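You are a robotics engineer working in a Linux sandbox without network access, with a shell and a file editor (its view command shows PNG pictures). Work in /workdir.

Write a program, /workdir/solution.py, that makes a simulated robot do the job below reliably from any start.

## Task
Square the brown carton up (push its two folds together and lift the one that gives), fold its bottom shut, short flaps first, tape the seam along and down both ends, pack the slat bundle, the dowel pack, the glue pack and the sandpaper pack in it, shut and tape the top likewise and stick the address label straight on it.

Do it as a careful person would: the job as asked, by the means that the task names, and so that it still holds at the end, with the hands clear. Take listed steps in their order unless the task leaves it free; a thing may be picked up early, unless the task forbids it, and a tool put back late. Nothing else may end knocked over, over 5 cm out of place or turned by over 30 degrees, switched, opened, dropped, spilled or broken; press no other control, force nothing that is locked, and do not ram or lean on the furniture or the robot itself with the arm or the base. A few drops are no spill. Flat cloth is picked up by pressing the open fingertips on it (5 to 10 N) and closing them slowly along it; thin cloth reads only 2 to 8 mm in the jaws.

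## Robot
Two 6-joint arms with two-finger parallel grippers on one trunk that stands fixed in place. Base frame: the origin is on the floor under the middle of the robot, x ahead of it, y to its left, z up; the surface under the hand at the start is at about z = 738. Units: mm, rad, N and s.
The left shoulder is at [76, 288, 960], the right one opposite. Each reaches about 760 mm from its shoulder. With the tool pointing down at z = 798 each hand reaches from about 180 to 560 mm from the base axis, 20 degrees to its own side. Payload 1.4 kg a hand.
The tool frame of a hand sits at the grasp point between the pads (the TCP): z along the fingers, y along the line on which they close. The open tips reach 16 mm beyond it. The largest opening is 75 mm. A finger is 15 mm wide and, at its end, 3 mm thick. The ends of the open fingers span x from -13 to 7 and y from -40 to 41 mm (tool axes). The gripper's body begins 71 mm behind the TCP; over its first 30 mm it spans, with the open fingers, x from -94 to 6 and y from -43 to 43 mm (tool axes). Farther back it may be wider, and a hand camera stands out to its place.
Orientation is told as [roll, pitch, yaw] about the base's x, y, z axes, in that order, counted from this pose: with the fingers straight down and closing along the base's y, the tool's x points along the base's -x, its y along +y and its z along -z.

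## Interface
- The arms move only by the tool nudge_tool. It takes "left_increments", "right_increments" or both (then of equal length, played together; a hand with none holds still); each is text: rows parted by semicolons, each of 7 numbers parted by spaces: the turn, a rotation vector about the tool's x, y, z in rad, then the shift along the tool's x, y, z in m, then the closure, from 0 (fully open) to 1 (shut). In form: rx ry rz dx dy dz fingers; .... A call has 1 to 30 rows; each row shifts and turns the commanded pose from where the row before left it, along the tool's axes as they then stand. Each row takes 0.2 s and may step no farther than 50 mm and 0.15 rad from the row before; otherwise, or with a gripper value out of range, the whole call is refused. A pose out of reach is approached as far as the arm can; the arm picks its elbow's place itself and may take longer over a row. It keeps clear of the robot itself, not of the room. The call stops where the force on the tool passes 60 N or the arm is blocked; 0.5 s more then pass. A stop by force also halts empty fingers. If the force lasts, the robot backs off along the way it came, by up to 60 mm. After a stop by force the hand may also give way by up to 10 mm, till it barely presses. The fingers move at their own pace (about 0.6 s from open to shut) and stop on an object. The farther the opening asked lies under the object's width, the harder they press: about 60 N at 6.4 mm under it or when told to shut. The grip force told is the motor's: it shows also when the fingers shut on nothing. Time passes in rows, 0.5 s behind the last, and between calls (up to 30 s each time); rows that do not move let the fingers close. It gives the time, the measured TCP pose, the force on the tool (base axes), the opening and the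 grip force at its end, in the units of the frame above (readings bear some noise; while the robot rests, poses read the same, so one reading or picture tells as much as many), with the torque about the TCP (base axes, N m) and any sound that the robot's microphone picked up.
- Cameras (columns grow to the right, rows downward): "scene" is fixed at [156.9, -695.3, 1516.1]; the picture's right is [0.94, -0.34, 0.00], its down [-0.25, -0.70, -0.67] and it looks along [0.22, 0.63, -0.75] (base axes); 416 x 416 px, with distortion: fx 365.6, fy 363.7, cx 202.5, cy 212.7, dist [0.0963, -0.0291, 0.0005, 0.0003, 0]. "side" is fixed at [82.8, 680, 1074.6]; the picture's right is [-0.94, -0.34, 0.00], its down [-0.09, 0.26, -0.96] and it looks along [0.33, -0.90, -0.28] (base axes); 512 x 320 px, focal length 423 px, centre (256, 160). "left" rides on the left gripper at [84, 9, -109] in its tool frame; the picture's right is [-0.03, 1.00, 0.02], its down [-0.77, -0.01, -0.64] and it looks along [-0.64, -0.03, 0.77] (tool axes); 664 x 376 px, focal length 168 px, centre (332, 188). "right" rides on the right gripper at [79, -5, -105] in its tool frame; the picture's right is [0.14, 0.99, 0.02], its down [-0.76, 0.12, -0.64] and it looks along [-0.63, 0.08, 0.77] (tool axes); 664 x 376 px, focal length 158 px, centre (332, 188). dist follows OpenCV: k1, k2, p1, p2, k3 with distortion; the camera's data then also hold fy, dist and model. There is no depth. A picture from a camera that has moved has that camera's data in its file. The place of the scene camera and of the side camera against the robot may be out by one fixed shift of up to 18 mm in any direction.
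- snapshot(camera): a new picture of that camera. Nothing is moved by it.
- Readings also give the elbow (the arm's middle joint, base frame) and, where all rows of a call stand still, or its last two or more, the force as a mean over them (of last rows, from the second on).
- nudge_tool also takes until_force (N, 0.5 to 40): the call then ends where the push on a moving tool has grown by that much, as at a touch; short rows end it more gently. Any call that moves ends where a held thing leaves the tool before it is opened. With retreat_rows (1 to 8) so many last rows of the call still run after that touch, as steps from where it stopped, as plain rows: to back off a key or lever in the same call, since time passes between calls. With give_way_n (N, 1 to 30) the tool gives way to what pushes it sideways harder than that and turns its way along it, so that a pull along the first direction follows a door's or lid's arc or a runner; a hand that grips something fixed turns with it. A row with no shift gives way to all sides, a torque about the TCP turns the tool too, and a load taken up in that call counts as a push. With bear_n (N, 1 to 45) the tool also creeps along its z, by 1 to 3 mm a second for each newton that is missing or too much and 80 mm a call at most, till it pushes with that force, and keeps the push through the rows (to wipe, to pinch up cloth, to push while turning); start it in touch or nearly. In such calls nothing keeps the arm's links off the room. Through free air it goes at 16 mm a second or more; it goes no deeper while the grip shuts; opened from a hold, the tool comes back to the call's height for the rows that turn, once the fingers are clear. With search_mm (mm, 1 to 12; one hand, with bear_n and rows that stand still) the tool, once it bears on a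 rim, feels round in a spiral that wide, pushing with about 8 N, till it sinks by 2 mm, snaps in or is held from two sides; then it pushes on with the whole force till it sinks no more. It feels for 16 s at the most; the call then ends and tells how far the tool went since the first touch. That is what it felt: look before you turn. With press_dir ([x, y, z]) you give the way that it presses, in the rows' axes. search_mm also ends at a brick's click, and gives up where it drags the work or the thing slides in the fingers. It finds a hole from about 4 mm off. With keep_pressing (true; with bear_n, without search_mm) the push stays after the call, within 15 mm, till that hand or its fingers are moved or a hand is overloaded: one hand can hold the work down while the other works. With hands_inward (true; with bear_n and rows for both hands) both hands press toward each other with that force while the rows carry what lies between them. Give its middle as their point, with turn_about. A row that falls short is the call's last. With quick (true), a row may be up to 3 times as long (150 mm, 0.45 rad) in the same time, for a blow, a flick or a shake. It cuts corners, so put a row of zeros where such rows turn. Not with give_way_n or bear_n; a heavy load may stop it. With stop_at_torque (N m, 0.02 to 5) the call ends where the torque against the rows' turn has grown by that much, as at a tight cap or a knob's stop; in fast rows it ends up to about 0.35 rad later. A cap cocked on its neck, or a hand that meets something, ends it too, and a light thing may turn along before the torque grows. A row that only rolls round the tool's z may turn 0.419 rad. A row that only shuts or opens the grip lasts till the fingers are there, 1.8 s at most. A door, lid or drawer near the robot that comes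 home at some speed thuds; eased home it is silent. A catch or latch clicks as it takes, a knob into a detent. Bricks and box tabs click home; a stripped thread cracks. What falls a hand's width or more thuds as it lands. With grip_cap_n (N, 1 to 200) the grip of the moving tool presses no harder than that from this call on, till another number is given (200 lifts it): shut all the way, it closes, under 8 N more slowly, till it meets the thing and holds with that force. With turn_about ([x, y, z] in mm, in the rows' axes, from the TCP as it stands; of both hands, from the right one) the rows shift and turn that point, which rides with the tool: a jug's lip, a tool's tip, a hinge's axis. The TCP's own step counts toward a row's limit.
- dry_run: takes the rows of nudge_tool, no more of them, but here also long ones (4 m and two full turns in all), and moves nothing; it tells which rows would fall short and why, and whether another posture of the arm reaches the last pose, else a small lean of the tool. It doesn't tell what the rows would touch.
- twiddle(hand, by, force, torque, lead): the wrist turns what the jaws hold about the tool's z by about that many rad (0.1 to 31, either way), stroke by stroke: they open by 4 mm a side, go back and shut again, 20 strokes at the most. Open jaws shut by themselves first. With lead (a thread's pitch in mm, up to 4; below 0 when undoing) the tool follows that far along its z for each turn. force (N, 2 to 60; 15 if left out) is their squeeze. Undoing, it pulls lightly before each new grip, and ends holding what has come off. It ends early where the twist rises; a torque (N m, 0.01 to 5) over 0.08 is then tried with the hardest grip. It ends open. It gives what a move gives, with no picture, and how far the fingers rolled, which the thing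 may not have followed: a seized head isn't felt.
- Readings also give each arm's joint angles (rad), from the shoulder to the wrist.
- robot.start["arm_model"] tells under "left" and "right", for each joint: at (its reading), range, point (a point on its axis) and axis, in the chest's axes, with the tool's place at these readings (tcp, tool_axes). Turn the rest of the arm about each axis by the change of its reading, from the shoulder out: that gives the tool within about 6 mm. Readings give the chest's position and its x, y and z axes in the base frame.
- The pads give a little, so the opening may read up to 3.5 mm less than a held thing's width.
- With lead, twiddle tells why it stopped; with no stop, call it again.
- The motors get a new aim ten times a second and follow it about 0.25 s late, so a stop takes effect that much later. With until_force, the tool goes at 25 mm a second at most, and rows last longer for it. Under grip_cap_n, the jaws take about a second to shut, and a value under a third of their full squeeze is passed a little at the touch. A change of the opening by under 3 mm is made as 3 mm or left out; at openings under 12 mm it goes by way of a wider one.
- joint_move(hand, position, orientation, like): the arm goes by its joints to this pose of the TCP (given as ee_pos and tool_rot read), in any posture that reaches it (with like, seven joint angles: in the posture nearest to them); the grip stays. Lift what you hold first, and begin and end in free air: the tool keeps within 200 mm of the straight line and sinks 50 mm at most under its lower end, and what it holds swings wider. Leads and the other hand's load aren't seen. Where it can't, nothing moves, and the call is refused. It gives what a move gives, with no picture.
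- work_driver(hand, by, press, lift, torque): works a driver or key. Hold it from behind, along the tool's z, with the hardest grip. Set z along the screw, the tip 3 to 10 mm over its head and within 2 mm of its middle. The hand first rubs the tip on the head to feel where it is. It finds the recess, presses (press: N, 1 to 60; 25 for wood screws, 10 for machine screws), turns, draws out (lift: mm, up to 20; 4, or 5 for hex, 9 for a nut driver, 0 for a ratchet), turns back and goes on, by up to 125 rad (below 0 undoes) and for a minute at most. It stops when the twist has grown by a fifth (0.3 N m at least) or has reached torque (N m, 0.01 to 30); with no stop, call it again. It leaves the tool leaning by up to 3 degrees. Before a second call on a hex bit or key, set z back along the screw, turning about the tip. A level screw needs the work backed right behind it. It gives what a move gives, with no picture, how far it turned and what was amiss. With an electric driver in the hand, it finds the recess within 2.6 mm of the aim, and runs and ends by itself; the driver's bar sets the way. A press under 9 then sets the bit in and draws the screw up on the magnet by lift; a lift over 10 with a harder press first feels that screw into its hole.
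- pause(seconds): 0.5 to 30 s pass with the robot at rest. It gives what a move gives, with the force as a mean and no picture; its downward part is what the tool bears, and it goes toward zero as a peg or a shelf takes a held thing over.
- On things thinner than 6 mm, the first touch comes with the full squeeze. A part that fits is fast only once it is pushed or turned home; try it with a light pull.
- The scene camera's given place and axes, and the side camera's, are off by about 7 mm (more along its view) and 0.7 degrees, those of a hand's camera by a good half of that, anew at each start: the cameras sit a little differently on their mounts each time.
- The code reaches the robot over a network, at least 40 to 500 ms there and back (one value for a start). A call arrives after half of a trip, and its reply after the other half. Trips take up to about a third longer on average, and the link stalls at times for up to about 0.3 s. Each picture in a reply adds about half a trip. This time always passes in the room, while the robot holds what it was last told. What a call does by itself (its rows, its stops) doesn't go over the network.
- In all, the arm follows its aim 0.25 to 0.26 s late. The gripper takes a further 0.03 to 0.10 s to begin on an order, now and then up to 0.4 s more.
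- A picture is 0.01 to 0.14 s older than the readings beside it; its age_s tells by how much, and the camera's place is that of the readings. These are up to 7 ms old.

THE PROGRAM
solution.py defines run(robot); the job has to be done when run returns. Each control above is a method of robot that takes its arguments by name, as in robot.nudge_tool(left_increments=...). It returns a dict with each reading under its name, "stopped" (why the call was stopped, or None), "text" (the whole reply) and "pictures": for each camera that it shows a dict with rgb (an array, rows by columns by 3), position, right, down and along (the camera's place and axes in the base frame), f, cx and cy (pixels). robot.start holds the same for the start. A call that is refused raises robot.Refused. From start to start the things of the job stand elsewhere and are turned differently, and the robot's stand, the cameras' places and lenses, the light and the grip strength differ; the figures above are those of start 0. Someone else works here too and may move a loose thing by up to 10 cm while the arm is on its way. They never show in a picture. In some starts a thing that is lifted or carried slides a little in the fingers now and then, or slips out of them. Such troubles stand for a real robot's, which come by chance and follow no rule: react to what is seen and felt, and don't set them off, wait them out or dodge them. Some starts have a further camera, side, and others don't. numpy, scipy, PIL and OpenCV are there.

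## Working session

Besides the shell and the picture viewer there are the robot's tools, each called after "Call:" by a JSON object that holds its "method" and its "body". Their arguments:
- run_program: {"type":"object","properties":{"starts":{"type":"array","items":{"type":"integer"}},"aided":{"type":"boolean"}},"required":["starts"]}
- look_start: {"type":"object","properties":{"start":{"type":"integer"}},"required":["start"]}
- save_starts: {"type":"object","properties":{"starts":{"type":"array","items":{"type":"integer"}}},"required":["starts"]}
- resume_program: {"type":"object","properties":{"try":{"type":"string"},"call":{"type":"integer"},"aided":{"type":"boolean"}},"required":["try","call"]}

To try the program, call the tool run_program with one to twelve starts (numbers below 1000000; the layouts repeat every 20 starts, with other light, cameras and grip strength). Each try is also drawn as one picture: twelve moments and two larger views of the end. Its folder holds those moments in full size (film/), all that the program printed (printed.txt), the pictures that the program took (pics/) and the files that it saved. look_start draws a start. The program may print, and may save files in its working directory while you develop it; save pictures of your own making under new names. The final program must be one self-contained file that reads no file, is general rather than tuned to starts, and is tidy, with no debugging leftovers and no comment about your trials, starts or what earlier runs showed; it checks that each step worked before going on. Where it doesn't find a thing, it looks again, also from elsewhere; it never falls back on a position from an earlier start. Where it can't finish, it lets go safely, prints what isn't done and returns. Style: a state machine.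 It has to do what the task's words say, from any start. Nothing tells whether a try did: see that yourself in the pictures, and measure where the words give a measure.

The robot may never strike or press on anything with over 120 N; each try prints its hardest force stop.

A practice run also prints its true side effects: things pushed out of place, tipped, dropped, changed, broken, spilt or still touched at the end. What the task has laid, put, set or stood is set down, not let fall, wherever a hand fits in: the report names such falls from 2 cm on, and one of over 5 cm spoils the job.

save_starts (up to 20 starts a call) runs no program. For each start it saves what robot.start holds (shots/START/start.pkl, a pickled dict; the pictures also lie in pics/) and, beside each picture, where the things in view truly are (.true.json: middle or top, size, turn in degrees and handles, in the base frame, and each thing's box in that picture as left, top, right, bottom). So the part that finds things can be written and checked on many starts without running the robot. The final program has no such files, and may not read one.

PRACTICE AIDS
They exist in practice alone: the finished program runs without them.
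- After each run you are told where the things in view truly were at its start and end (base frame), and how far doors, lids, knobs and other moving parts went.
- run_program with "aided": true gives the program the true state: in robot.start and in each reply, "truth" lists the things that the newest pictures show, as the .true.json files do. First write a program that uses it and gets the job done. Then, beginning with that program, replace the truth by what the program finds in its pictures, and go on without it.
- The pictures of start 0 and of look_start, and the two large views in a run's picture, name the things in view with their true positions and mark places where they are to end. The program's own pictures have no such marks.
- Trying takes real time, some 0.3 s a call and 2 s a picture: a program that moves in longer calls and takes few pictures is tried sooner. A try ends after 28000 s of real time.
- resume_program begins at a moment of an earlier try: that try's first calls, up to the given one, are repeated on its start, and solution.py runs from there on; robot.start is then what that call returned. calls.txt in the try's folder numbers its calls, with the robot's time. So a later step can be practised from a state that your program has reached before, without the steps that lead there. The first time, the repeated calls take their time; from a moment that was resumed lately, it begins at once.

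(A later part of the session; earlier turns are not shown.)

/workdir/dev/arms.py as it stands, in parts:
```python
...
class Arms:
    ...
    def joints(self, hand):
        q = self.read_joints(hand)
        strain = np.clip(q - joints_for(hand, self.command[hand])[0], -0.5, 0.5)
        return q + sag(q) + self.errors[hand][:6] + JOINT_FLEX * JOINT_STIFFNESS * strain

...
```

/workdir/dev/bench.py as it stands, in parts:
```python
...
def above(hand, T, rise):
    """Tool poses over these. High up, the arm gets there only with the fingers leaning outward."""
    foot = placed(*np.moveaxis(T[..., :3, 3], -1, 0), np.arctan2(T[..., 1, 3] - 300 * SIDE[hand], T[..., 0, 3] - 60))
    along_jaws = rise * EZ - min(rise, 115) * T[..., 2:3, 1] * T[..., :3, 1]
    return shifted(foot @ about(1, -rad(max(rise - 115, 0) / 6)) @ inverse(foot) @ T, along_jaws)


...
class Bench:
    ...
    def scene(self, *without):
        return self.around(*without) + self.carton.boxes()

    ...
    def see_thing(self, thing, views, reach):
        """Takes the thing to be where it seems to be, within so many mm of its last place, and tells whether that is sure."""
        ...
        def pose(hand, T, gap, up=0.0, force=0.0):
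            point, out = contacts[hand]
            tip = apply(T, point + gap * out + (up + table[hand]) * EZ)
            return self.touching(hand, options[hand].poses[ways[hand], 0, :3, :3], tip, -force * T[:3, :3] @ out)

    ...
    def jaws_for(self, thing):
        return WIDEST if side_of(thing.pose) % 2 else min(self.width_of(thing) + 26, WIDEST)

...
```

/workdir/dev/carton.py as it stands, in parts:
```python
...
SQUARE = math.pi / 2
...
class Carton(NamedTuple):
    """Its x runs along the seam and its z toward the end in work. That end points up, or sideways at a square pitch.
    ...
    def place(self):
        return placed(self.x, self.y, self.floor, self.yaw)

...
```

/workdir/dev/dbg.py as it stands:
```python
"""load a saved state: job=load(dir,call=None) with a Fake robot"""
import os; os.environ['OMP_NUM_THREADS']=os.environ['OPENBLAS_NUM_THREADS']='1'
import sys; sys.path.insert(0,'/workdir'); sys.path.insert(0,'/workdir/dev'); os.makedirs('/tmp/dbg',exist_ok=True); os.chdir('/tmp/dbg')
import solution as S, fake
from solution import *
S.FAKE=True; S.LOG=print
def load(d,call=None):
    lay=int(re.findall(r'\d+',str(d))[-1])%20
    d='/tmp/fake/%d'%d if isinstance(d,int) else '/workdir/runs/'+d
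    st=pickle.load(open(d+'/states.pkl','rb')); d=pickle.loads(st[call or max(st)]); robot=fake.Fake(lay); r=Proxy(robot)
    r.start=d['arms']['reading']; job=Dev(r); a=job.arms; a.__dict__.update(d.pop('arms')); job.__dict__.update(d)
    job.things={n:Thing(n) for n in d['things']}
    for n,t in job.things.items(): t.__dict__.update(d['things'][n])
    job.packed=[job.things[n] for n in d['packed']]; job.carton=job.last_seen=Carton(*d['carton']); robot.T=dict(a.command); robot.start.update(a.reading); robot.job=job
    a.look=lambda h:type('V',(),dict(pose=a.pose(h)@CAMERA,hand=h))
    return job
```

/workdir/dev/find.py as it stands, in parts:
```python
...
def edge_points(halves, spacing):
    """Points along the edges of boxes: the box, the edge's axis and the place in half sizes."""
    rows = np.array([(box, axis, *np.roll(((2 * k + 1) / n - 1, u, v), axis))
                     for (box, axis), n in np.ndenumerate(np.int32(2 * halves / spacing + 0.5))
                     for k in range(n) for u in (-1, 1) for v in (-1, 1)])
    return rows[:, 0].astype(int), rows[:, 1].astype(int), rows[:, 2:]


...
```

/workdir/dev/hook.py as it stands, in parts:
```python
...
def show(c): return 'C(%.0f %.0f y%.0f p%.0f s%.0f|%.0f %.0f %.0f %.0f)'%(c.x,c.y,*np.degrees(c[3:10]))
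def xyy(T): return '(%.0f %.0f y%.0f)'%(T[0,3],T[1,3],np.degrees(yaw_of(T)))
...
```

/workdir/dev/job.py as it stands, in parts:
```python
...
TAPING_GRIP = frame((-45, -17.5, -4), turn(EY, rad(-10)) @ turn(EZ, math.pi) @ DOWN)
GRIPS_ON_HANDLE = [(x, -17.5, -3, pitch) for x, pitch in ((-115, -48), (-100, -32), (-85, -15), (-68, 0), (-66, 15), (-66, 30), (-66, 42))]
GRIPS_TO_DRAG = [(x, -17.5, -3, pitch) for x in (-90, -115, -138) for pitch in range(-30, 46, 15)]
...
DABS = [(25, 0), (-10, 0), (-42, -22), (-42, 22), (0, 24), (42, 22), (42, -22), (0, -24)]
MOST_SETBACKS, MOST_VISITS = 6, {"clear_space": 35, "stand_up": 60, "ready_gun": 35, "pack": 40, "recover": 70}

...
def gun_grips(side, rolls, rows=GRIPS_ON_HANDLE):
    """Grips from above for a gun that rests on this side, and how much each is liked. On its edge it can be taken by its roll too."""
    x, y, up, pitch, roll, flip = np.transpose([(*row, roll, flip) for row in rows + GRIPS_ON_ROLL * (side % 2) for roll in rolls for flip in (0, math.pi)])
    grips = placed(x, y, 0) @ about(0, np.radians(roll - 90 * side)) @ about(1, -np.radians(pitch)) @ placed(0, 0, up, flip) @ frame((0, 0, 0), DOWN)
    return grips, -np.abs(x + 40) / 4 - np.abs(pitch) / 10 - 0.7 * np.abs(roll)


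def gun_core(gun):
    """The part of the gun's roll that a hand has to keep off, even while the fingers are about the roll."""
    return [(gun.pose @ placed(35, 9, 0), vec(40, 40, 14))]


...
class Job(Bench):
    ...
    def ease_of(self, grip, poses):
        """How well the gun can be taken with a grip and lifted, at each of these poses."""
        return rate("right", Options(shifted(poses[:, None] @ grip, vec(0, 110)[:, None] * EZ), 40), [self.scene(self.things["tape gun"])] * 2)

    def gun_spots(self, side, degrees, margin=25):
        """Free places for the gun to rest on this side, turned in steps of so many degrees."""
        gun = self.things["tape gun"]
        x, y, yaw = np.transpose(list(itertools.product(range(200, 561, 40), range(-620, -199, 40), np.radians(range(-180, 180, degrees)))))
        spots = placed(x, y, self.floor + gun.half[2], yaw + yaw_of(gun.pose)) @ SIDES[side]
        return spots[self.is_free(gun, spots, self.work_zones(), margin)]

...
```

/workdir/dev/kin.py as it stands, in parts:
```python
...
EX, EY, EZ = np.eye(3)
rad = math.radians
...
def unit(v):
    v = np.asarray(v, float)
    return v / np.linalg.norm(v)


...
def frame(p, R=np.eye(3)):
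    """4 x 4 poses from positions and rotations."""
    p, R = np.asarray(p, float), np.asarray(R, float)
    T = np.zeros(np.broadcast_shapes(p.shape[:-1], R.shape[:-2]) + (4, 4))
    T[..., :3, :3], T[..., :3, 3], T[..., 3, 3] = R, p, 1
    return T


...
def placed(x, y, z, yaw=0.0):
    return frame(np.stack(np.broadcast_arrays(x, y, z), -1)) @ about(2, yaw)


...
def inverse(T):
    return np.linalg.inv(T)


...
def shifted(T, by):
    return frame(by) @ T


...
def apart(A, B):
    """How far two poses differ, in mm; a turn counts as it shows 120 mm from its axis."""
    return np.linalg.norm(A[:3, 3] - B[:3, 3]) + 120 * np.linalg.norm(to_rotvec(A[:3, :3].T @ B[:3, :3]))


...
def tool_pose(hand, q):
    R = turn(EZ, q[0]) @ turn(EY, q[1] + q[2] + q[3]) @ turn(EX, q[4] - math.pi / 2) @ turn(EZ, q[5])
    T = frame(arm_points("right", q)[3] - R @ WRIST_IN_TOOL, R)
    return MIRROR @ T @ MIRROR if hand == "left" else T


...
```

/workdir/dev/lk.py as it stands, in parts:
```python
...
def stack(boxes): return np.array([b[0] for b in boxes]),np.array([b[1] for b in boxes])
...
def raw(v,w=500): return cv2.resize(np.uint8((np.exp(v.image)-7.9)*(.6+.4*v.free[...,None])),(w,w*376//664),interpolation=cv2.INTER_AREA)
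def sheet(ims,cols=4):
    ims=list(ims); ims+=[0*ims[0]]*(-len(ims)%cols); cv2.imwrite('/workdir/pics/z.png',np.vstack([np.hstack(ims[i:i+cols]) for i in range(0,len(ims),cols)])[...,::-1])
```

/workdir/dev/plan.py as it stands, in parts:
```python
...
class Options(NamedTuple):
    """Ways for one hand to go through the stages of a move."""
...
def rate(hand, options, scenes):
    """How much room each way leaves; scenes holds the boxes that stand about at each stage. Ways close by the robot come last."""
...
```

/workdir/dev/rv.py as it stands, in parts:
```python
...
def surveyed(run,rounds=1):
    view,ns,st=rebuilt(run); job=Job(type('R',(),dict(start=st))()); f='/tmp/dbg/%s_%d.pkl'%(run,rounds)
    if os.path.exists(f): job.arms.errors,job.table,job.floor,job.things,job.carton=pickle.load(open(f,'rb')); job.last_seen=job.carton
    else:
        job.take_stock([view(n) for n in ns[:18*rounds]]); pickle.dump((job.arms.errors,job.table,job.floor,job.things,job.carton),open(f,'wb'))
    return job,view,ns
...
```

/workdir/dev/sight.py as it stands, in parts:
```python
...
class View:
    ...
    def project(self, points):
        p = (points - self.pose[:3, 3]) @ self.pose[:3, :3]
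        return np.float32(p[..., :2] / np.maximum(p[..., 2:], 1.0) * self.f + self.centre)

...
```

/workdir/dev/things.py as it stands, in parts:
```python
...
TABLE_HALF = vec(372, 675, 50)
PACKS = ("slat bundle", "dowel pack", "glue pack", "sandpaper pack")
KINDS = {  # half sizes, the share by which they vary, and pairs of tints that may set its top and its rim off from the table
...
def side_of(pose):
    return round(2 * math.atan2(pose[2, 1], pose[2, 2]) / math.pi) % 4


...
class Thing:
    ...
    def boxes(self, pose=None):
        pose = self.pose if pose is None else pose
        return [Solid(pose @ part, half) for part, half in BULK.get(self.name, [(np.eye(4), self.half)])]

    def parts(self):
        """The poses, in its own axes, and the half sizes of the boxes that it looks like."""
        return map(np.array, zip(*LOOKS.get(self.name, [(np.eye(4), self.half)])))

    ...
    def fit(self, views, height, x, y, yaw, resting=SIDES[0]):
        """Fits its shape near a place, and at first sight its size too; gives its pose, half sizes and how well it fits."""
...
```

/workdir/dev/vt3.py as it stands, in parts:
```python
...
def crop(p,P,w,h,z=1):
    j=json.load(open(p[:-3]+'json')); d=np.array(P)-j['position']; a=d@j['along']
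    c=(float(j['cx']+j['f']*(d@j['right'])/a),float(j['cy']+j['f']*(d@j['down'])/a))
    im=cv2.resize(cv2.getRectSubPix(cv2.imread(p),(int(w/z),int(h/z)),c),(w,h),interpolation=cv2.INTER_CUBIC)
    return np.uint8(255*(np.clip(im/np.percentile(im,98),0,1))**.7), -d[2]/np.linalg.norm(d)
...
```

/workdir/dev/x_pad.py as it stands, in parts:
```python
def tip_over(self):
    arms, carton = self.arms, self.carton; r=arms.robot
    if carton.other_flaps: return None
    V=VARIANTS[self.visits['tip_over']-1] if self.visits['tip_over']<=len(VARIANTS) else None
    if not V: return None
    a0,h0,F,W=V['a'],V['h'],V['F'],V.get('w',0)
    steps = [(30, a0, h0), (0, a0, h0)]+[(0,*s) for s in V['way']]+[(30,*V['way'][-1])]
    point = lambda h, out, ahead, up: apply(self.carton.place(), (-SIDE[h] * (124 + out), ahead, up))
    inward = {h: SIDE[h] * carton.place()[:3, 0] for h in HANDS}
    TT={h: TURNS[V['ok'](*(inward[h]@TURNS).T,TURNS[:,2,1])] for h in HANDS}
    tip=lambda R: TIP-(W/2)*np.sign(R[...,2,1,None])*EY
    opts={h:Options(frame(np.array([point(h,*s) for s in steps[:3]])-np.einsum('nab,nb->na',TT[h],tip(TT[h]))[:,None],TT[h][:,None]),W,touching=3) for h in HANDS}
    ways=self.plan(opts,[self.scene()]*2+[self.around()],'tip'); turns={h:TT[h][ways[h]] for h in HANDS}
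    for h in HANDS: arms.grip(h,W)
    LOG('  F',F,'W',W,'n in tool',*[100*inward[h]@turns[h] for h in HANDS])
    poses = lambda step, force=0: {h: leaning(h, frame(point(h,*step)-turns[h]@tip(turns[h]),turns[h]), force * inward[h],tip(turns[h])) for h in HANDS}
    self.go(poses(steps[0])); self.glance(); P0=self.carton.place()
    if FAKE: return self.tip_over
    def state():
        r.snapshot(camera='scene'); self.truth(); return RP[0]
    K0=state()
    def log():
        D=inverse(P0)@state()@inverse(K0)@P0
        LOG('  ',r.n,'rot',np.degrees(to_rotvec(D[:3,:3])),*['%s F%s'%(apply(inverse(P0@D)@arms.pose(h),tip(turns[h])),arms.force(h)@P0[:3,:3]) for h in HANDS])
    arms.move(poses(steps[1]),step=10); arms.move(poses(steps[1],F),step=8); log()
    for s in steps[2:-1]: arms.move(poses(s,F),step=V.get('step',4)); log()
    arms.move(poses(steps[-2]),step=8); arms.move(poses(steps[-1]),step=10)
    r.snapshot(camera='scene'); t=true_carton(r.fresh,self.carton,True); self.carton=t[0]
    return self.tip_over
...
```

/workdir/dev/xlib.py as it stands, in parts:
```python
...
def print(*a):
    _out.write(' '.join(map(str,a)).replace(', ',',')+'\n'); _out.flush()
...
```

```bash
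cd /workdir/dev && awk '/# -+ taping/{p=1} /^    def taping_scenes/{p=0} p' job.py | head -150
```

```text
    # ------------------------------------------------------------ taping
    def ready_gun(self):
        """Sets the carton where it can be taped, and turns the gun on the table till the hand can take it the way round that taping needs."""
        off_its_place = apart(self.carton.place(), self.places["work"])
        if off_its_place >= 45:
            return self.stand_up
        if off_its_place > 10 and choose(taping_options(self.carton), self.taping_scenes())[0] < ENOUGH:
            self.slide_carton(self.places["work"])
            return self.fold_long
        gun = self.things["tape gun"]
        self.examine(gun)
        if side_of(gun.pose):
            self.right_gun()
        elif self.ease_of(TAPING_GRIP, gun.pose[None])[0] < 12 or apart(gun.resting(self.floor), SIDES[0]) > 3:
            spots = self.gun_spots(0, 10)
            self.shift_gun(spots[self.ease_of(TAPING_GRIP, spots) >= 24])
        else:
            return self.tape
        return self.ready_gun

    def ease_of(self, grip, poses):
        """How well the gun can be taken with a grip and lifted, at each of these poses."""
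        return rate("right", Options(shifted(poses[:, None] @ grip, vec(0, 110)[:, None] * EZ), 40), [self.scene(self.things["tape gun"])] * 2)

    def gun_spots(self, side, degrees, margin=25):
        """Free places for the gun to rest on this side, turned in steps of so many degrees."""
        gun = self.things["tape gun"]
        x, y, yaw = np.transpose(list(itertools.product(range(200, 561, 40), range(-620, -199, 40), np.radians(range(-180, 180, degrees)))))
        spots = placed(x, y, self.floor + gun.half[2], yaw + yaw_of(gun.pose)) @ SIDES[side]
        return spots[self.is_free(gun, spots, self.work_zones(), margin)]

    def spots_near_gun(self):
        """Places a short way off at which the gun has more room than now."""
        gun = self.things["tape gun"]
        steps = [turn(EZ, rad(heading)) @ (length * EX) for heading in range(0, 360, 20) for length in (60, 120)]
        spots = np.array([placed(*(gun.pose[:3, 3] + step)[:2], self.floor + gun.half[2], yaw_of(gun.pose) + rad(turned))
                          for step in steps for turned in (0, -25, 25)]) @ SIDES[side_of(gun.pose)]
        return spots[self.is_free(gun, spots, margin=15)]

    def grips_on_gun(self, grips, liking):
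        """The best of these grips by which the gun can be taken where it is, and how much each is liked."""
        gun = self.things["tape gun"]
        options = Options(np.stack([above("right", gun.pose @ grips, 55), gun.pose @ grips], 1), self.jaws_for(gun) - 8, liking=liking)
        scores = rate("right", options, [self.scene(gun) + gun_core(gun)] * 2)
        best = np.argsort(-scores)[:np.clip((scores >= ENOUGH).sum(), 1, 40)]
        return grips[best], liking[best]

    def shift_gun(self, goals):
        """Moves the gun close over the table to the nearest of these goals that it can get to, or else toward them."""
        gun = self.things["tape gun"]
        if not len(goals):
            raise Trouble("there is no room to turn the tape gun")
        side = side_of(gun.pose)
        grips, liking = self.grips_on_gun(*gun_grips(side, (0, -15, 15, -28, 28), GRIPS_ON_HANDLE + GRIPS_TO_DRAG))
        scenes = [self.scene(gun) + gun_core(gun)] * 2 + [self.scene(gun)] * 2
        nearest = min(goals, key=lambda goal: apart(gun.pose, goal))
        for goals, wanted in ((goals, gun.pose), (self.gun_spots(side, 30), nearest), (self.spots_near_gun(), nearest)):
            if not len(goals):
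                continue
            ends = [self.in_the_open(gun, pose) for pose in (gun.pose, *goals)]
            ways = np.array([[blend(ends[0], end, s) for s in np.linspace(0, 1, 13)] for end in ends[1:]])
            gaps = self.room_round(gun, ways)
            clear = (gaps > np.minimum(gaps[:, :1] - 3, 8)).all(1)
            cost = np.array([apart(wanted, goal) / 25 for goal in goals]) * (1 if wanted is gun.pose else 8)
            options = self.carry_options(gun, grips, liking - cost[:, None] + np.outer(~clear, 2 * liking - 15), goals, 55)["right"]
            if rate("right", options, scenes).max() >= ENOUGH:
                break
        else:
            self.rake_gun()
            return
        goal, grip = divmod(self.plan({"right": options}, scenes, "move the tape gun")["right"], len(grips))
        rise = 15 if clear[goal] else 100
        self.pick(gun, "right", grips[grip], rise)
        grip = self.held["right"][1]
        way = shifted(ways[goal] @ grip, rise * EZ)
        q, margin = joints_for("right", way)
        balls = arm_balls("right", q, 30, self.arms.carried["right"])
        if margin.min() > 0.03 and np.minimum(gap_to_self("right", balls), gap_to_boxes(balls, self.scene())).min() > 0:
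            self.arms.move({"right": way}, step=15)
        else:
            self.go({"right": above("right", ways[goal, -1] @ grip, 55)})
        self.arms.move({"right": [above("right", T @ grip, up) for T, up in ((ways[goal, -1], min(rise, 55)), (ways[goal, -1], 15))]}, step=15)
        self.put_down("right", goals[goal], 15)

    def rake_gun(self):
        """Pushes the gun by its roll, with the fingertips, to where there is more room round it and the hand gets at it."""
        gun, tries = self.things["tape gun"], []
        start = placed(*apply(gun.pose, (35, 9, 0))[:2], self.floor + 30)
        for heading, askew, length in itertools.product(range(0, 360, 20), (0, -25, 25), (50, 90)):
            step, out = turn(EZ, rad(heading)) @ (length * EX), turn(EZ, rad(heading + askew)) @ -EX
            way, contacts = shifted(gun.pose, np.linspace(0 * step, step, 5)), {"right": (54 * out, out)}
            gaps, far = self.room_round(gun, way, 60.0), np.hypot(*(way[-1, :2, 3] - (380, -380)))
            if gaps.min() > min(gaps[0] - 6, 8) and out @ gun.pose[:3, 0] > -0.5 and self.on_table(way[-1, :3, 3], 70):
                score = choose(self.shove_options(start, shifted(start, step), contacts, 0.45)[0], [self.scene(gun)] * 7)[0]
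                tries.append((score >= ENOUGH, gaps[-1] - far / 4 - abs(askew) / 3, step, contacts))
        if not tries:
            raise Trouble("there is no room to move the tape gun")
        step, contacts = max(tries, key=lambda t: t[:2])[2:]

        def check():
            self.check_on(gun, "right")
            return start

        self.shove(start, shifted(start, step), contacts, 0.45, 0.0, lambda T: self.scene(gun), check)
        gun.pose = shifted(gun.pose, step)

    def right_gun(self):
        """Gives the fallen gun a quarter turn toward its plate: it is set down so far tilted that it sinks the rest of the way."""
        arms, gun = self.arms, self.things["tape gun"]
        side = side_of(gun.pose)
        after, share = (3, 0.85) if side == 2 else (0, 0.6)
        (grips, liking), scenes = gun_grips(side, [0]), [self.scene(gun) + gun_core(gun)] * 2 + [self.scene(gun)] * 3
        for margin in (35, 12):
            spots = self.gun_spots(after, 20, margin)
            goals = spots @ inverse(SIDES[after]) @ frame(23 * EZ, blend(SIDES[side], SIDES[after], share)[:3, :3])
            first, last = np.tile(gun.pose @ grips, (len(goals), 1, 1)), (goals[:, None] @ grips).reshape(-1, 4, 4)
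            options = Options(np.stack([above("right", first, 90), first, shifted(last, 70 * EZ), last, drawn_back(last)], 1), self.jaws_for(gun),
                              liking=np.add.outer([-apart(gun.pose, goal) / 60 for goal in goals], liking).ravel())
            if len(goals) and rate("right", options, scenes).max() >= ENOUGH:
                break
        else:
            spots = self.gun_spots(side, 20)
            self.shift_gun(spots[self.ease_of(grips[liking.argmax()], spots) >= 24])
            return
        goal, grip = divmod(self.plan({"right": options}, scenes, "turn the tape gun over")["right"], len(grips))
        self.pick(gun, "right", grips[grip], 90)
        last = goals[goal] @ self.held["right"][1]
        self.go({"right": shifted(last, 70 * EZ)})
        arms.move({"right": shifted(last, 10 * EZ)}, step=15)
        PEEK(self, "scene", "right")
        self.put_down("right", goals[goal], 10)
        arms.move({"right": drawn_back(last, 70)}, step=10)
        PEEK(self, "scene", "right")
        gun.pose = spots[goal]
```

```bash
cd /workdir/dev
sed -n '/^    def shove_options/,/^    def feel_table/p;/^    def shove(/,/^    def [a-z]/p' bench.py; cat g4.py; grep -n "GRIPS_ON_HANDLE\|GRIPS_TO_DRAG" plan.py job.py bench.py | head -3; sed -n '/^def gun_grips/,/^def [a-z]/p;/^def gun_core/,/^def [a-z]/p' job.py plan.py bench.py; grep -n -A7 "^BULK" things.py; cat > z2.py <<'E'
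from rv import *
np.set_printoptions(precision=1,suppress=True,linewidth=170)
job,view,ns=surveyed('104_start289'); E=job.arms.errors; gun=job.things['tape gun']; ims=[]
job.carton=Carton(375,-3,job.floor,rad(-62),0,0,SQUARE,rad(53),SQUARE,rad(53))
for grp in ((433,436,438,440,443,445,447,449),(453,455,457,459,461,463),(482,484,486,490),(501,504,508,510,513,516),(551,553,555,557)):
    vs=[view(n,30).place(E) for n in grp]; gun.pose=placed(620,-220,job.floor+29,1.5) if grp[0]==433 else gun.pose
    ok=job.see_thing(gun,vs,150); print(grp[0],ok,xyy(gun.pose),side_of(gun.pose))
    if grp[0] in (453,551): ims+=[crop(v,gun.pose[:3,3],230,[([(gun.pose@p,h) for p,h in zip(*gun.parts())],(0,255,0)),(job.things['leaflet'].boxes(),(0,0,255))],text=str(v.n),n=300) for v in vs[-4:]]
sheet(ims,4)
E
python3 z2.py 2>&1 | cut -c1-200
```

```text
    def shove_options(start, goal, contacts, steepness):
        """For fingertips that push a thing along; a contact is a point of its side and the way out from there."""
        stages = [(start, 22, 50), (start, 18, 0), *[(blend(start, goal, s), 8, 0) for s in (0.25, 0.5, 0.75, 1)], (goal, 22, 50)]
        options = {}
        for h, (point, out) in contacts.items():
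            turns = TURNS[(TURNS[:, 2, 2] < -steepness) & ((TURNS[:, :, 2] @ stages[3][0][:3, :3] @ out < 0.45) | (len(contacts) == 1))]
            options[h] = Options(tips_at([apply(T, point + gap * out + up * EZ) for T, gap, up in stages], turns), liking=-10 * turns[:, 2, 2])
        return options, [stage[0] for stage in stages]

    def feel_table(self, poses):
    def shove(self, start, goal, contacts, steepness, clamp, scene_at, check):
        """Pushes a thing along with fingertips. With a clamping force they go right down to the table;
        else they rise when they bear down on the thing, which would lock it to the table."""
        options, stages = self.shove_options(start, goal, contacts, steepness)
        ways = self.plan(options, [scene_at(T) for T in stages], "push it along")

        def pose(hand, T, gap, up=0.0, force=0.0):
            point, out = contacts[hand]
            tip = apply(T, point + gap * out + (up + table[hand]) * EZ)
            return self.touching(hand, options[hand].poses[ways[hand], 0, :3, :3], tip, -force * T[:3, :3] @ out)

        table = {h: 0.0 for h in HANDS}
        for hand in contacts:
            self.arms.grip(hand, 0)
        self.go({h: pose(h, start, 22, 50) for h in contacts})
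        start = check()
        self.arms.move({h: pose(h, start, 18, 25) for h in contacts}, step=10)
        if clamp:
            table = self.feel_table(lambda h, up: pose(h, start, 18, up))
        way = [blend(start, goal, s) for s in np.linspace(0, 1 + 8 / apart(start, goal), 12)]
        parts = [way] if clamp else [way[:4], way[4:8], way[8:], way[-1:]]
        lead_in, relief = [(start, 18), (start, 3)], dict.fromkeys(contacts, 0.0)
        for part in parts:
            self.arms.move({h: [pose(h, *step) for step in lead_in] + [pose(h, T, 3, relief[h], clamp) for T in part] for h in contacts}, step=10)
            lead_in, relief = [], {h: np.clip(relief[h] + 2 * (self.arms.force(h)[2] - 1.5), 0, 18) for h in contacts}
        self.arms.move({h: [pose(h, goal, *step) for step in ((3, 0), (18, 0), (22, 50))] for h in contacts}, step=10)

    def slide_carton(self, goal):
"""fake test of recovering the gun: g4.py "[layouts]" n"""
from dbg import *
from multiprocessing import Pool
def one(a):
    lay,k=a
    st=pickle.load(open('/tmp/fake/%d/states.pkl'%lay,'rb')); cs=[c for c in sorted(st) if pickle.loads(st[c])['state']=='tape']
    job=load(lay,cs[k%4]); gun=job.things['tape gun']; gun.home=gun.home if gun.home is not None else gun.pose; rng=np.random.default_rng(k+100*lay); out=[]; S.LOG=lambda *a:out.append(' '.join(map(str,a))); S.print=lambda *a:None
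    lean=S.leaning; S.leaning=lambda h,T,*a,**k:T
    side=rng.choice([0,0,0,2,2,3,1,4]); rest=SIDES[side] if side<4 else placed(0,0,33)@about(0,-SQUARE); end=apply(job.carton.place(),(260,0,0))
    while True:
        c=gun.pose[:2,3]+rng.uniform(0,1)*(end[:2]-gun.pose[:2,3])+rng.normal(size=2)*60
        p=placed(*c,gun.pose[2,3],rng.uniform(-3.1,3.1) if rng.random()<.3 else rad(rng.uniform(20,150)))@rest
        if job.is_free(gun,p,margin=-12) and job.is_free(gun,p,margin=-12)!=job.is_free(gun,p,margin=int(os.environ.get("M",900))) and job.on_table(p[:3,3],30): break
    gun.pose=p; state=job.ready_gun; job.visits.clear(); job.setbacks.clear(); t=time.process_time(); seq=[]
    try:
        while state==job.ready_gun and len(seq)<8: state=job.advance(state); seq.append('%d%s'%(side_of(gun.pose),xyy(gun.pose)))
    except Exception: out.append('CRASH '+traceback.format_exc()[-400:])
    bad=[o[:400] for o in out if 'TROUBLE' in o or 'CRASH' in o]
    if bad or state!=job.tape or len(sys.argv)>3: print(lay,k,side,xyy(p),'>',*seq[:-1],state.__name__,'%.0fs'%(time.process_time()-t),[re.sub(r'.*gun( over)? (\d+).*',r'\2',o) for o in out if ' plan ' in o],*bad,'lim%d'%sum('!!' in o for o in out),flush=True)
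    return len(seq)-1
if __name__=='__main__': print(Counter(Pool(2,maxtasksperchild=1).map(one,[(l,k) for l in eval(sys.argv[1]) for k in eval(sys.argv[2])],1)))
job.py:10:GRIPS_ON_HANDLE = [(x, -17.5, -3, pitch) for x, pitch in ((-115, -48), (-100, -32), (-85, -15), (-68, 0), (-66, 15), (-66, 30), (-66, 42))]
job.py:11:GRIPS_TO_DRAG = [(x, -17.5, -3, pitch) for x in (-90, -115, -138) for pitch in range(-30, 46, 15)]
job.py:63:def gun_grips(side, rolls, rows=GRIPS_ON_HANDLE):
def gun_grips(side, rolls, rows=GRIPS_ON_HANDLE):
    """Grips from above for a gun that rests on this side, and how much each is liked. On its edge it can be taken by its roll too."""
    x, y, up, pitch, roll, flip = np.transpose([(*row, roll, flip) for row in rows + GRIPS_ON_ROLL * (side % 2) for roll in rolls for flip in (0, math.pi)])
    grips = placed(x, y, 0) @ about(0, np.radians(roll - 90 * side)) @ about(1, -np.radians(pitch)) @ placed(0, 0, up, flip) @ frame((0, 0, 0), DOWN)
    return grips, -np.abs(x + 40) / 4 - np.abs(pitch) / 10 - 0.7 * np.abs(roll)


def gun_core(gun):
def gun_core(gun):
    """The part of the gun's roll that a hand has to keep off, even while the fingers are about the roll."""
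    return [(gun.pose @ placed(35, 9, 0), vec(40, 40, 14))]


def squaring_poses(place):
26:BULK = {"tape gun": [GUN_HANDLE, (placed(35, 9, 0), vec(50, 50, 29)), (placed(112, -28, 0, rad(-30)), vec(48, 22, 29))],
27-        "leaflet": [(placed(90, 0, 0), vec(120, 235, 3)), LEAFLET], "label": [(placed(14, 0, 0), vec(74, 64, 41))]}
28-
29-
30-def side_of(pose):
31-    return round(2 * math.atan2(pose[2, 1], pose[2, 2]) / math.pi) % 4
32-
33-
433 True (649 -271 y104) 0
453 True (649 -270 y105) 0
482 False (649 -271 y105) 0
501 True (663 -249 y95) 0
551 False (665 -249 y95) 0
```

View /workdir/pics/z.png

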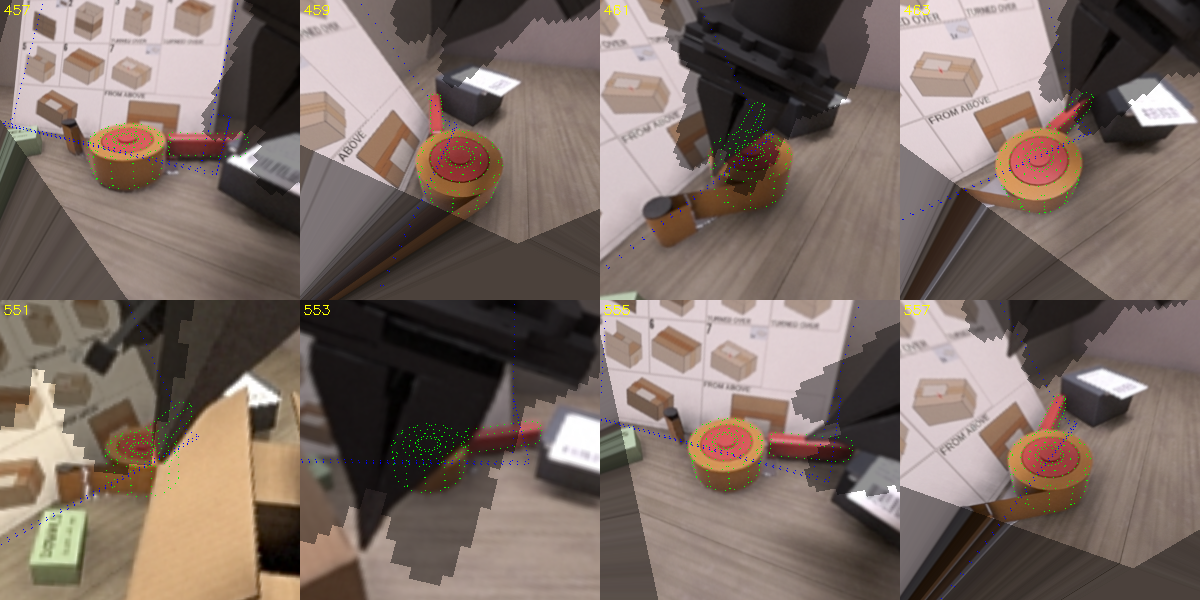

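```bash
cd /workdir/dev && cat >> dbg.py <<'E'
def at(lay,name,k=0):
    st=pickle.load(open('/tmp/fake/%d/states.pkl'%lay,'rb')); return load(lay,[c for c in sorted(st) if pickle.loads(st[c])['state']==name][k])
def put(job,**kw):
    for k,(x,y,a) in kw.items():
        t=[t for n,t in job.things.items() if k in n][0]; t.pose=placed(x,y,t.pose[2,3],rad(a))
E
grep -n "^LEAFLET\|^GUN_HANDLE" things.py; grep -n -A8 "^LOOKS" things.py | cut -c1-220; sed -n '/^    def jaws_for/,/^    def [a-z]/p;/^    def holds/,/^    def [a-z]/p;/^    def in_the_open/,/^    def pick/p;/^    def room_round/,/^    def [a-z]/p' bench.py; sed -n '/^def above/,/^def [a-z]/p' plan.py bench.py arms.py; cat > z3.py <<'E'
from dbg import *
np.set_printoptions(precision=0,suppress=True,linewidth=170)
job=at(9,'ready_gun'); gun=job.things['tape gun']; put(job,dowel=(625,-21,127),gun=(649,-271,104))
for rolls in ((0,),(15,),(-15,),(28,),(-28,),(40,),(-40,),(52,),(-52,)):
    g,l=gun_grips(0,rolls,GRIPS_ON_HANDLE+GRIPS_TO_DRAG); P=np.stack([above('right',gun.pose@g,55),gun.pose@g],1); o=Options(P,job.jaws_for(gun)-8)
    r=lambda sc:rate('right',o,[sc]*2)
    L,F=job.things['leaflet'],job.things['label']
    print(rolls,'free %.0f noleaf %.0f nofeed %.0f all %.0f'%tuple(r(s+gun_core(gun)).max() for s in (job.scene(gun,L,F),job.scene(gun,L),job.scene(gun,F),job.scene(gun))))
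job=at(14,'ready_gun'); gun=job.things['tape gun']; print([(n[:4],xyy(t.pose)) for n,t in job.things.items()],{k:xyy(T) for k,T in job.places.items()}, job.ease_of(TAPING_GRIP,gun.pose[None]))
for name,kw in (('294',dict(dowel=(364,-460,141),glue=(387,-642,-120),sand=(411,-380,178))),('none',dict(dowel=(364,460,141),glue=(387,642,-120),sand=(411,380,178)))):
    put(job,**kw)
    for m in (25,10):
        s=job.gun_spots(0,10,m); e=job.ease_of(TAPING_GRIP,s) if len(s) else np.zeros(0); print(name,m,len(s),(e>=24).sum(),(e>=14).sum(),*[xyy(T) for T in sorted(s[e>=24],key=lambda T:apart(T,gun.pose))[:3]])
for lay in range(20):
    j=at(lay,'clear_space'); j2=at(lay,'tape'); print(lay,xyy(j.things['tape gun'].pose),xyy(j2.things['tape gun'].pose),*[n[:4]+xyy(j2.things[n].pose) for n in PACKS if j2.things[n].pose[1,3]<-60],end=' | ')
E
python3 z3.py 2>&1 | cut -c1-1500
```

```text
16:GUN_HANDLE = (placed(-91, -17.5, 0), vec(60, 11, 15))
20:LEAFLET = (placed(65, 0, 131) @ about(1, rad(35.5)), vec(2, 210, 163))
21:LEAFLET_FOOT = (placed(-17, 0, 0), vec(14, 215, 1))
24:LOOKS = {"tape gun": [GUN_HANDLE] + [(placed(35, 9, 0, rad(30 * k)), vec(52.5, 14.2, 24)) for k in range(6)],
25-         "leaflet": [LEAFLET], "label": [LABEL]}
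26-BULK = {"tape gun": [GUN_HANDLE, (placed(35, 9, 0), vec(50, 50, 29)), (placed(112, -28, 0, rad(-30)), vec(48, 22, 29))],
27-        "leaflet": [(placed(90, 0, 0), vec(120, 235, 3)), LEAFLET], "label": [(placed(14, 0, 0), vec(74, 64, 41))]}
28-
29-
30-def side_of(pose):
31-    return round(2 * math.atan2(pose[2, 1], pose[2, 2]) / math.pi) % 4
32-
    def jaws_for(self, thing):
        return WIDEST if side_of(thing.pose) % 2 else min(self.width_of(thing) + 26, WIDEST)

    def holds(self, hand):
    def holds(self, hand):
        thing, grip = self.held[hand]
        return -10 < self.arms.width(hand) - self.width_of(thing) < (42 if side_of(thing.pose) % 2 else 10 + 18 * abs(grip[2, 1]))

    def room_round(self, thing, poses, plenty=10.0, boxes=None):
    def room_round(self, thing, poses, plenty=10.0, boxes=None):
        """How far a thing is from the other things, or from the boxes given, at each of these poses."""
        shape = balls_in_hand(thing, np.eye(4))
        balls = np.array([np.c_[apply(pose, shape[:, :3]), shape[:, 3]] for pose in poses.reshape(-1, 4, 4)])
        return gap_to_boxes(balls, boxes or self.scene(thing)[1:], plenty).reshape(poses.shape[:-2])

    def in_the_open(self, thing, pose):
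    def in_the_open(self, thing, pose):
        """The pose nearest to this one at which no part of the thing is under the plate that bears the arms."""
        if self.room_round(thing, pose, 20.0, TRUNK) >= 20:
            return pose
        poses = shifted(pose, vec(*[turn(EZ, rad(heading)) @ (length * EX) for length in range(0, 121, 15) for heading in range(0, 360, 30)]))
        return poses[np.argmax(self.room_round(thing, poses, 20.0, TRUNK) + self.room_round(thing, poses, 5.0))]

    def pick(self, thing, hand, grip, rise):
def above(hand, T, rise):
    """Tool poses over these. High up, the arm gets there only with the fingers leaning outward."""
    foot = placed(*np.moveaxis(T[..., :3, 3], -1, 0), np.arctan2(T[..., 1, 3] - 300 * SIDE[hand], T[..., 0, 3] - 60))
    along_jaws = rise * EZ - min(rise, 115) * T[..., 2:3, 1] * T[..., :3, 1]
    return shifted(foot @ about(1, -rad(max(rise - 115, 0) / 6)) @ inverse(foot) @ T, along_jaws)


def drawn_back(T, distance=55):
Traceback (most recent call last):
  File "/workdir/dev/z3.py", line 3, in <module>
    job=at(9,'ready_gun'); gun=job.things['tape gun']; put(job,dowel=(625,-21,127),gun=(649,-271,104))
  File "/workdir/dev/dbg.py", line 18, in at
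    st=pickle.load(open('/tmp/fake/%d/states.pkl'%lay,'rb')); return load(lay,[c for c in sorted(st) if pickle.loads(st[c])['state']==name][k])
                                                                              ~~~~~~~~~~~~~~~~~~~~~~~~~~~~~~~~~~~~~~~~~~~~~~~~~~~~~~~~~~~~~^^^
IndexError: list index out of range
```

```bash
cd /workdir/dev && sed -i "s/job=at(9,'ready_gun')/job=at(9,'tape')/; s/j=at(lay,'clear_space')/j=at(lay,'square')/" z3.py && python3 z3.py 2>&1 | cut -c1-1500
```

```text
(0,) free -94 noleaf -94 nofeed -94 all -94
(15,) free -186 noleaf -186 nofeed -186 all -186
(-15,) free -10 noleaf -10 nofeed -10 all -10
(28,) free -267 noleaf -267 nofeed -267 all -267
(-28,) free 27 noleaf 25 nofeed 26 all -2
(40,) free -336 noleaf -336 nofeed -336 all -336
(-40,) free 27 noleaf 5 nofeed 27 all -2
(52,) free -392 noleaf -392 nofeed -392 all -392
(-52,) free 27 noleaf -1 nofeed 27 all -1
[('tape', '(320 -300 y56)'), ('labe', '(252 -545 y-31)'), ('leaf', '(544 -360 y-31)'), ('sand', '(600 -140 y60)'), ('slat', '(580 220 y120)'), ('dowe', '(380 -420 y60)'), ('glue', '(380 -640 y60)')] {'flat': '(380 0 y-90)', 'work': '(380 -10 y-65)', 'facing': '(380 -10 y-88)'} [26.]
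294 25 3 1 2 (360 -260 y-164)
294 10 16 3 6 (320 -300 y56) (320 -260 y156) (360 -260 y-164)
none 25 33 20 26 (320 -300 y56) (400 -340 y66) (400 -340 y76)
none 10 85 47 55 (320 -300 y56) (360 -340 y56) (360 -340 y46)
0 (302 -566 y-38) (240 -580 y2) glue(560 -340 y-80) | 1 (521 -360 y-23) (520 -380 y-73) | 2 (244 -444 y3) (240 -500 y3) | 3 (421 -314 y-31) (480 -340 y-71) | 4 (323 -521 y47) (323 -521 y47) | 5 (477 -412 y58) (477 -412 y58) | 6 (412 -318 y8) (400 -340 y58) | 7 (401 -592 y-8) (400 -620 y22) glue(560 -280 y-80) | 8 (356 -492 y-2) (320 -540 y18) sand(557 -233 y96) | 9 (313 -513 y58) (313 -513 y58) | 10 (392 -423 y23) (360 -420 y33) | 11 (424 -557 y68) (400 -540 y58) | 12 (563 -426 y5) (520 -460 y45) | 13 (387 -416 y33) (387 -416 y33) | 14 (35 -531 y-54) (320 -300 y56) dowe(380 -420 y60) glue(380 -640 y60) sand(600 -140 y60) | 15 (295 -519 y33) (295 -519 y33) sand(560 -340 y80) | 16 (419 -336 y-16) (360 -340 y-66) | 17 (265 -548 y-18) (240 -580 y2) sand(560 -300 y-80) | 18 (328 -493 y7) (280 -500 y17) glue(220 -640 y-80) | 19 (575 -297 y37) (560 -300 y67) | 
```

```bash
cd /workdir/dev && sed -n '/^    def see_thing/,/^    def footprint/p' bench.py | grep -v "^ *\(LOG\|NOTE\|PEEK\)"; sed -n '/^class Shape/,/^    def trace/p' find.py; sed -n '/^    def evidence/,/"""$/p;/^    def settle/,/"""$/p' find.py; cat > z4.py <<'E'
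from rv import *
np.set_printoptions(precision=1,suppress=True,linewidth=170)
job,view,ns=surveyed('104_start296',2); E=job.arms.errors; sl=job.things['slat bundle']; ims=[]
tool=lambda v:frame(E[v.hand][12:])@tool_pose(v.hand,v.joints[v.hand]+E[v.hand][:6])
c,q=Carton(385,0,job.floor,rad(-65),other_flaps=SQUARE).fit([view(n,75).place(E) for n in (611,613)],60,20); print(show(c),q)
v=view(616,70).place(E); T=tool(v); ax=T[:3,0]*(1,1,0)
best=max((sl.fit([v],job.floor,*(T[:3,3]+s*unit(ax))[:2],math.atan2(ax[1],ax[0])) for s in range(-70,71,14)),key=lambda f:f[2]); print('on table',xyy(best[0]),best[2],'tool in slat',(inverse(best[0])@T)[:3,3],(inverse(best[0])@T)[:3,2])
print([(int((inverse(f[0])@T)[0,3]),round(float(f[2]),2)) for f in (sl.fit([v],job.floor,*(T[:3,3]+s*unit(ax))[:2],math.atan2(ax[1],ax[0])) for s in range(-70,71,14))])
def draw(v,sets):
    im=np.ascontiguousarray(raw(v,664))
    for boxes,col in sets:
        poses,halves=stack(boxes); b,_,u=edge_points(halves,6); P=np.einsum('nab,nb->na',poses[b,:3,:3],halves[b]*u)+poses[b,:3,3]
        for p in v.project(P): cv2.circle(im,tuple(int(a) for a in p.clip(-999,999)),1,col,-1)
    return im[:300,130:530]
ims.append(draw(v,[([(best[0],sl.half)],(0,255,0))]))
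grip=inverse(best[0])@shifted(T,-55*EZ); v2,v3,v4=view(622,45).place(E),view(623,75).place(E),view(628,59).place(E); P=tool(v2)@inverse(grip)
print('slat in carton',(inverse(c.place())@P)[:3,3],(inverse(c.place())@P)[:3,0],'tool',(inverse(c.place())@tool(v2))[:3,3],(inverse(c.place())@tool(v2))[:3,2],'down',(inverse(c.place())@tool(v4))[:3,3],(inverse(c.place())@tool(v4))[:3,2])
print(show(c.fit([v2,v3],10,0)[0]))
ims+=[draw(w,[([(P,sl.half)],(0,255,0))]) for w in (v2,v3)]; sheet(ims,3)
E
python3 z4.py 2>&1 | cut -c1-260
```

```text
    def see_thing(self, thing, views, reach):
        """Takes the thing to be where it seems to be, within so many mm of its last place, and tells whether that is sure."""
        others = [box for other in self.things.values() if other is not thing for box in other.boxes()] + [self.footprint(self.carton)]
        yaws = yaw_of(thing.pose) + np.radians({"tape gun": range(-180, 180, 10), "label": range(-50, 51, 10)}.get(thing.name, range(-84, 85, 12)))
        found = [thing.fit(views, self.floor, *thing.pose[:2, 3], yaw_of(thing.pose), thing.resting(self.floor))]
        if found[0][2] < 0.7 * thing.clarity:
            found.append(thing.search(views, self.table, others, np.linalg.norm(MAP[..., :2] - thing.pose[:2, 3], axis=-1) < reach, yaws))
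        if thing in self.lost and thing.name in PACKS:
            toppled = copy.copy(thing)
            toppled.half = thing.half[[0, 2, 1]]
            found += [toppled.fit(views, self.floor, *pose[:2, 3], yaw_of(pose)) for pose, _, fit in found if fit > 0]
        if thing.name == "tape gun" and apart(views[0].pose, views[-1].pose) > 60 and max(f[2] for f in found) < 0.75 * thing.clarity:
            found.append(thing.search_fallen(views, self.table))
        pose, half, fit = max(found, key=lambda f: f[2])
        if fit > 0.33 * thing.clarity:
            thing.pose, thing.half = pose, half
        return fit > (0.48 if side_of(thing.pose) else 0.55) * thing.clarity

    def examine(self, thing):
        """Finds a thing again from close by, or else from farther off. If it seems to be elsewhere, the next look has to bear that out."""
        views = []
        for *distances, reach in ((200, 330, 160), (260, 400, 280), (230, 380, 160), (350, 520, 700), (230, 380, 160), (260, 400, 280)):
            before = thing.pose
            views = self.views_of(before[:3, 3], ["left" if before[1, 3] > 0 else "right"] * 2, distances, views[-2:])
            if self.see_thing(thing, views[-2:], reach) and apart(before, thing.pose) < 60:
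                return
        raise Trouble(f"the {thing.name} isn't found")

    def check_on(self, thing, hand):
        """Looks at a thing from over it, just before the hand touches it."""
        before = thing.pose
        if not self.see_thing(thing, [self.arms.look(hand)], 130) or apart(before, thing.pose) > NEAR:
            thing.pose = before
            if self.is_new_doubt(before):
                self.examine(thing)
                raise Moved(f"the {thing.name} has moved")

    @staticmethod
    def footprint(carton, margin=0.0):
class Shape:
    """Boxes whose poses and half sizes follow from rows of values. Its tint sets it off from what lies behind it."""

    def __init__(self, boxes, example, tint, spacing, inner_edges):
        self.boxes, self.tint, self.spacing, self.inner_edges = boxes, np.float32(tint), spacing, inner_edges
        self.box, self.axis, self.place = edge_points(boxes(np.array([example]))[1][0], spacing)

    def build(self, rows):
        """For each row, the boxes' poses and half sizes and the middles of the pieces of their edges."""
        poses, halves = self.boxes(np.array(rows))
        own = poses[:, self.box]
        return poses, halves, np.einsum("npab,npb->npa", own[..., :3, :3], self.place * halves[:, self.box]) + own[..., :3, 3]

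    def trace(self, view, poses, halves, points, pace):
    def evidence(self, rows, views, slack=2.5):
        """How strongly the views speak for each row, with edges that may be off by slack mm, and how many pieces they show."""
    def settle(self, values, spread, views, paces=(3, 1.7, 1)):
        """Draws the edges onto those in the views, and gives the values that do so."""
C(374 -5 y-66 p0 s-1|1 -5 -2 2) 0.7016420945401391
on table (573 453 y121) 0.753213025817355 tool in slat [47.7 17.8 67.6] [-0.3 -0.0 -1.0]
[(48, 0.74), (48, 0.74), (48, 0.75), (47, 0.75), (47, 0.75), (47, 0.75), (-22, 0.48), (-22, 0.48), (-23, 0.48), (-80, 0.37), (-81, 0.37)]
slat in carton [ 66.1 -17.1 248.1] [-1.0  0.0 -0.3] tool [ 17.0 -35.3 245.6] [ 0.5  0.1 -0.9] down [ 12.7 -36.8  59.0] [ 0.2 -0.0 -1.0]
C(374 -6 y-66 p0 s-1|1 -5 -2 1)
```

View /workdir/pics/z.png

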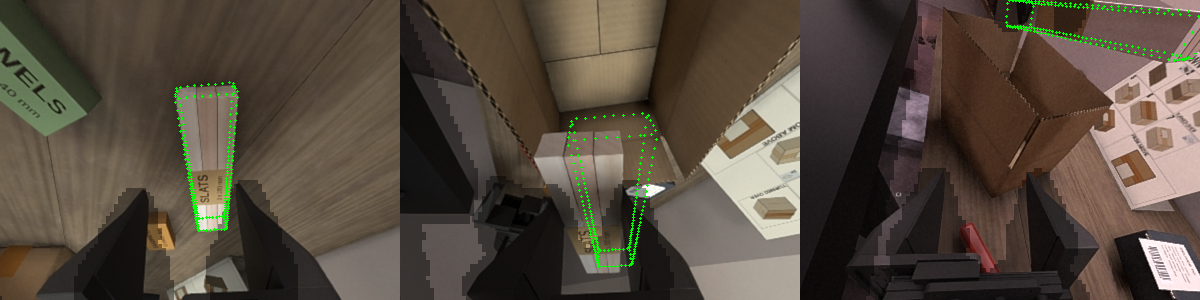

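```bash
cd /workdir/dev && for f in job bench things; do cp $f.py ${f}_104.bak; done; grep -n "^NEAR" *.py | grep -v clean; sed -n '/^    def search(self/,$p' things.py | head -24; sed -n '/^    def let_go/,/^    def has_fallen_in/p' job.py | head -12; cat > z3.py <<'E'
from dbg import *
np.set_printoptions(precision=0,suppress=True,linewidth=170)
job=at(9,'tape'); gun=job.things['tape gun']
rows=[(x,-17.5,up,p) for x in range(-146,-39,12) for p in range(-45,46,15) for up in (-3,6)]; rolls=(-20,-28,-36,-44,-52)
for pose in ((649,-271,104),(665,-249,95)):
    put(job,dowel=(625,-21,127),gun=pose)
    g,l=gun_grips(0,rolls,rows); names=[(*r,roll,f) for r in rows for roll in rolls for f in (0,1)]
    for nm,up in (('55',above('right',gun.pose@g,55)),('30',above('right',gun.pose@g,30)),('0',gun.pose@g)):
        s=rate('right',Options(np.stack([up,gun.pose@g],1),40),[job.scene(gun)+gun_core(gun)]*2); print(pose,nm,(s>=8).sum(),[(names[i][0],*names[i][2:],int(s[i])) for i in np.argsort(-s)[:6]])
E
python3 z3.py
```

```text
bench.py:16:NEAR = 18.0                             # mm by which a thing may be off its expected place without a new plan
    def search(self, views, table, others, allowed, yaws):
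        """Looks for it on a map of the table and fits its shape where it may be."""
        height = table[2, 3] + TABLE_HALF[2]
        colours, seen = colour_map(views, height + self.half[2] * (2 if self.name == "label" else 1.3))
        valid = seen & covered(MAP, [(table, TABLE_HALF)], -4) & ~covered(MAP, others, 8)
        plan, found = {"tape gun": LOOKS["tape gun"], "leaflet": [LEAFLET_FOOT]}.get(self.name, [(np.eye(4), self.half)]), []
        for top_tint, self.tint in KINDS[self.name][2]:
            for *place, contrast in itertools.islice(spots(plan, colours @ top_tint, valid, allowed, yaws), 5):
                pose, _, fit = self.fit(views, height, *place)
                if not covered(pose[:3, 3], others) and self.is_in_sight(pose, views):
                    found.append((fit * contrast, self.tint, pose))
        if not found:
            return None, self.half, 0.0
        NOTE.append(found)
        _, self.tint, pose = max(found, key=lambda f: f[0])
        return self.fit(views, height, *pose[:2, 3], yaw_of(pose))
    def let_go(self):
        """Puts down what the hands hold and draws them back."""
        arms = self.arms
        for hand in HANDS:
            if hand in self.held and not self.holds(hand):
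                thing, grip = self.held[hand]
                fallen = arms.pose(hand) @ inverse(grip)
                thing.pose = placed(*fallen[:2, 3], self.floor + thing.half[2], yaw_of(fallen))
                self.lost.append(thing)
                self.forget_load(hand)
            if hand not in self.held and arms.opening[hand] < 25 and arms.width(hand) > 1:
                arms.move({hand: arms.pose(hand)}, step=15)
(649, -271, 104) 55 0 [(-98, 6, 15, -28, 0, 1), (-50, 6, 0, -52, 0, 1), (-74, -3, 30, -44, 0, 0), (-122, 6, -30, -20, 1, 0), (-110, -3, -30, -20, 1, 0), (-122, 6, -15, -20, 0, 0)]
(649, -271, 104) 30 0 [(-98, 6, 15, -28, 0, 1), (-62, -3, -30, -20, 0, 0), (-74, -3, 15, -28, 0, 0), (-74, -3, -45, -36, 1, 0), (-62, -3, -45, -20, 1, 0), (-50, -3, -45, -44, 1, 0)]
(649, -271, 104) 0 0 [(-98, 6, 15, -28, 0, 1), (-50, 6, 0, -52, 0, 1), (-74, 6, 30, -36, 0, 0), (-122, 6, -30, -20, 1, 0), (-110, -3, -30, -20, 1, 0), (-62, 6, -15, -20, 1, 0)]
(665, -249, 95) 55 0 [(-110, -3, 0, -28, 0, 0), (-134, 6, 15, -28, 0, 0), (-98, 6, 45, -44, 0, 0), (-74, 6, -30, -28, 0, 0), (-62, 6, 0, -28, 0, -1), (-146, -3, -45, -36, 0, -1)]
(665, -249, 95) 30 0 [(-50, -3, -30, -36, 0, 0), (-86, 6, -15, -28, 0, 0), (-146, -3, -15, -28, 0, 0), (-74, -3, 0, -36, 0, 0), (-110, 6, -30, -28, 1, 0), (-110, 6, 45, -52, 0, 0)]
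(665, -249, 95) 0 0 [(-74, 6, -30, -28, 0, 0), (-62, 6, 0, -28, 0, -1), (-146, -3, -45, -36, 0, -1), (-110, 6, 45, -44, 0, -1), (-50, -3, -45, -44, 0, -1), (-62, 6, -30, -28, 1, -1)]
```

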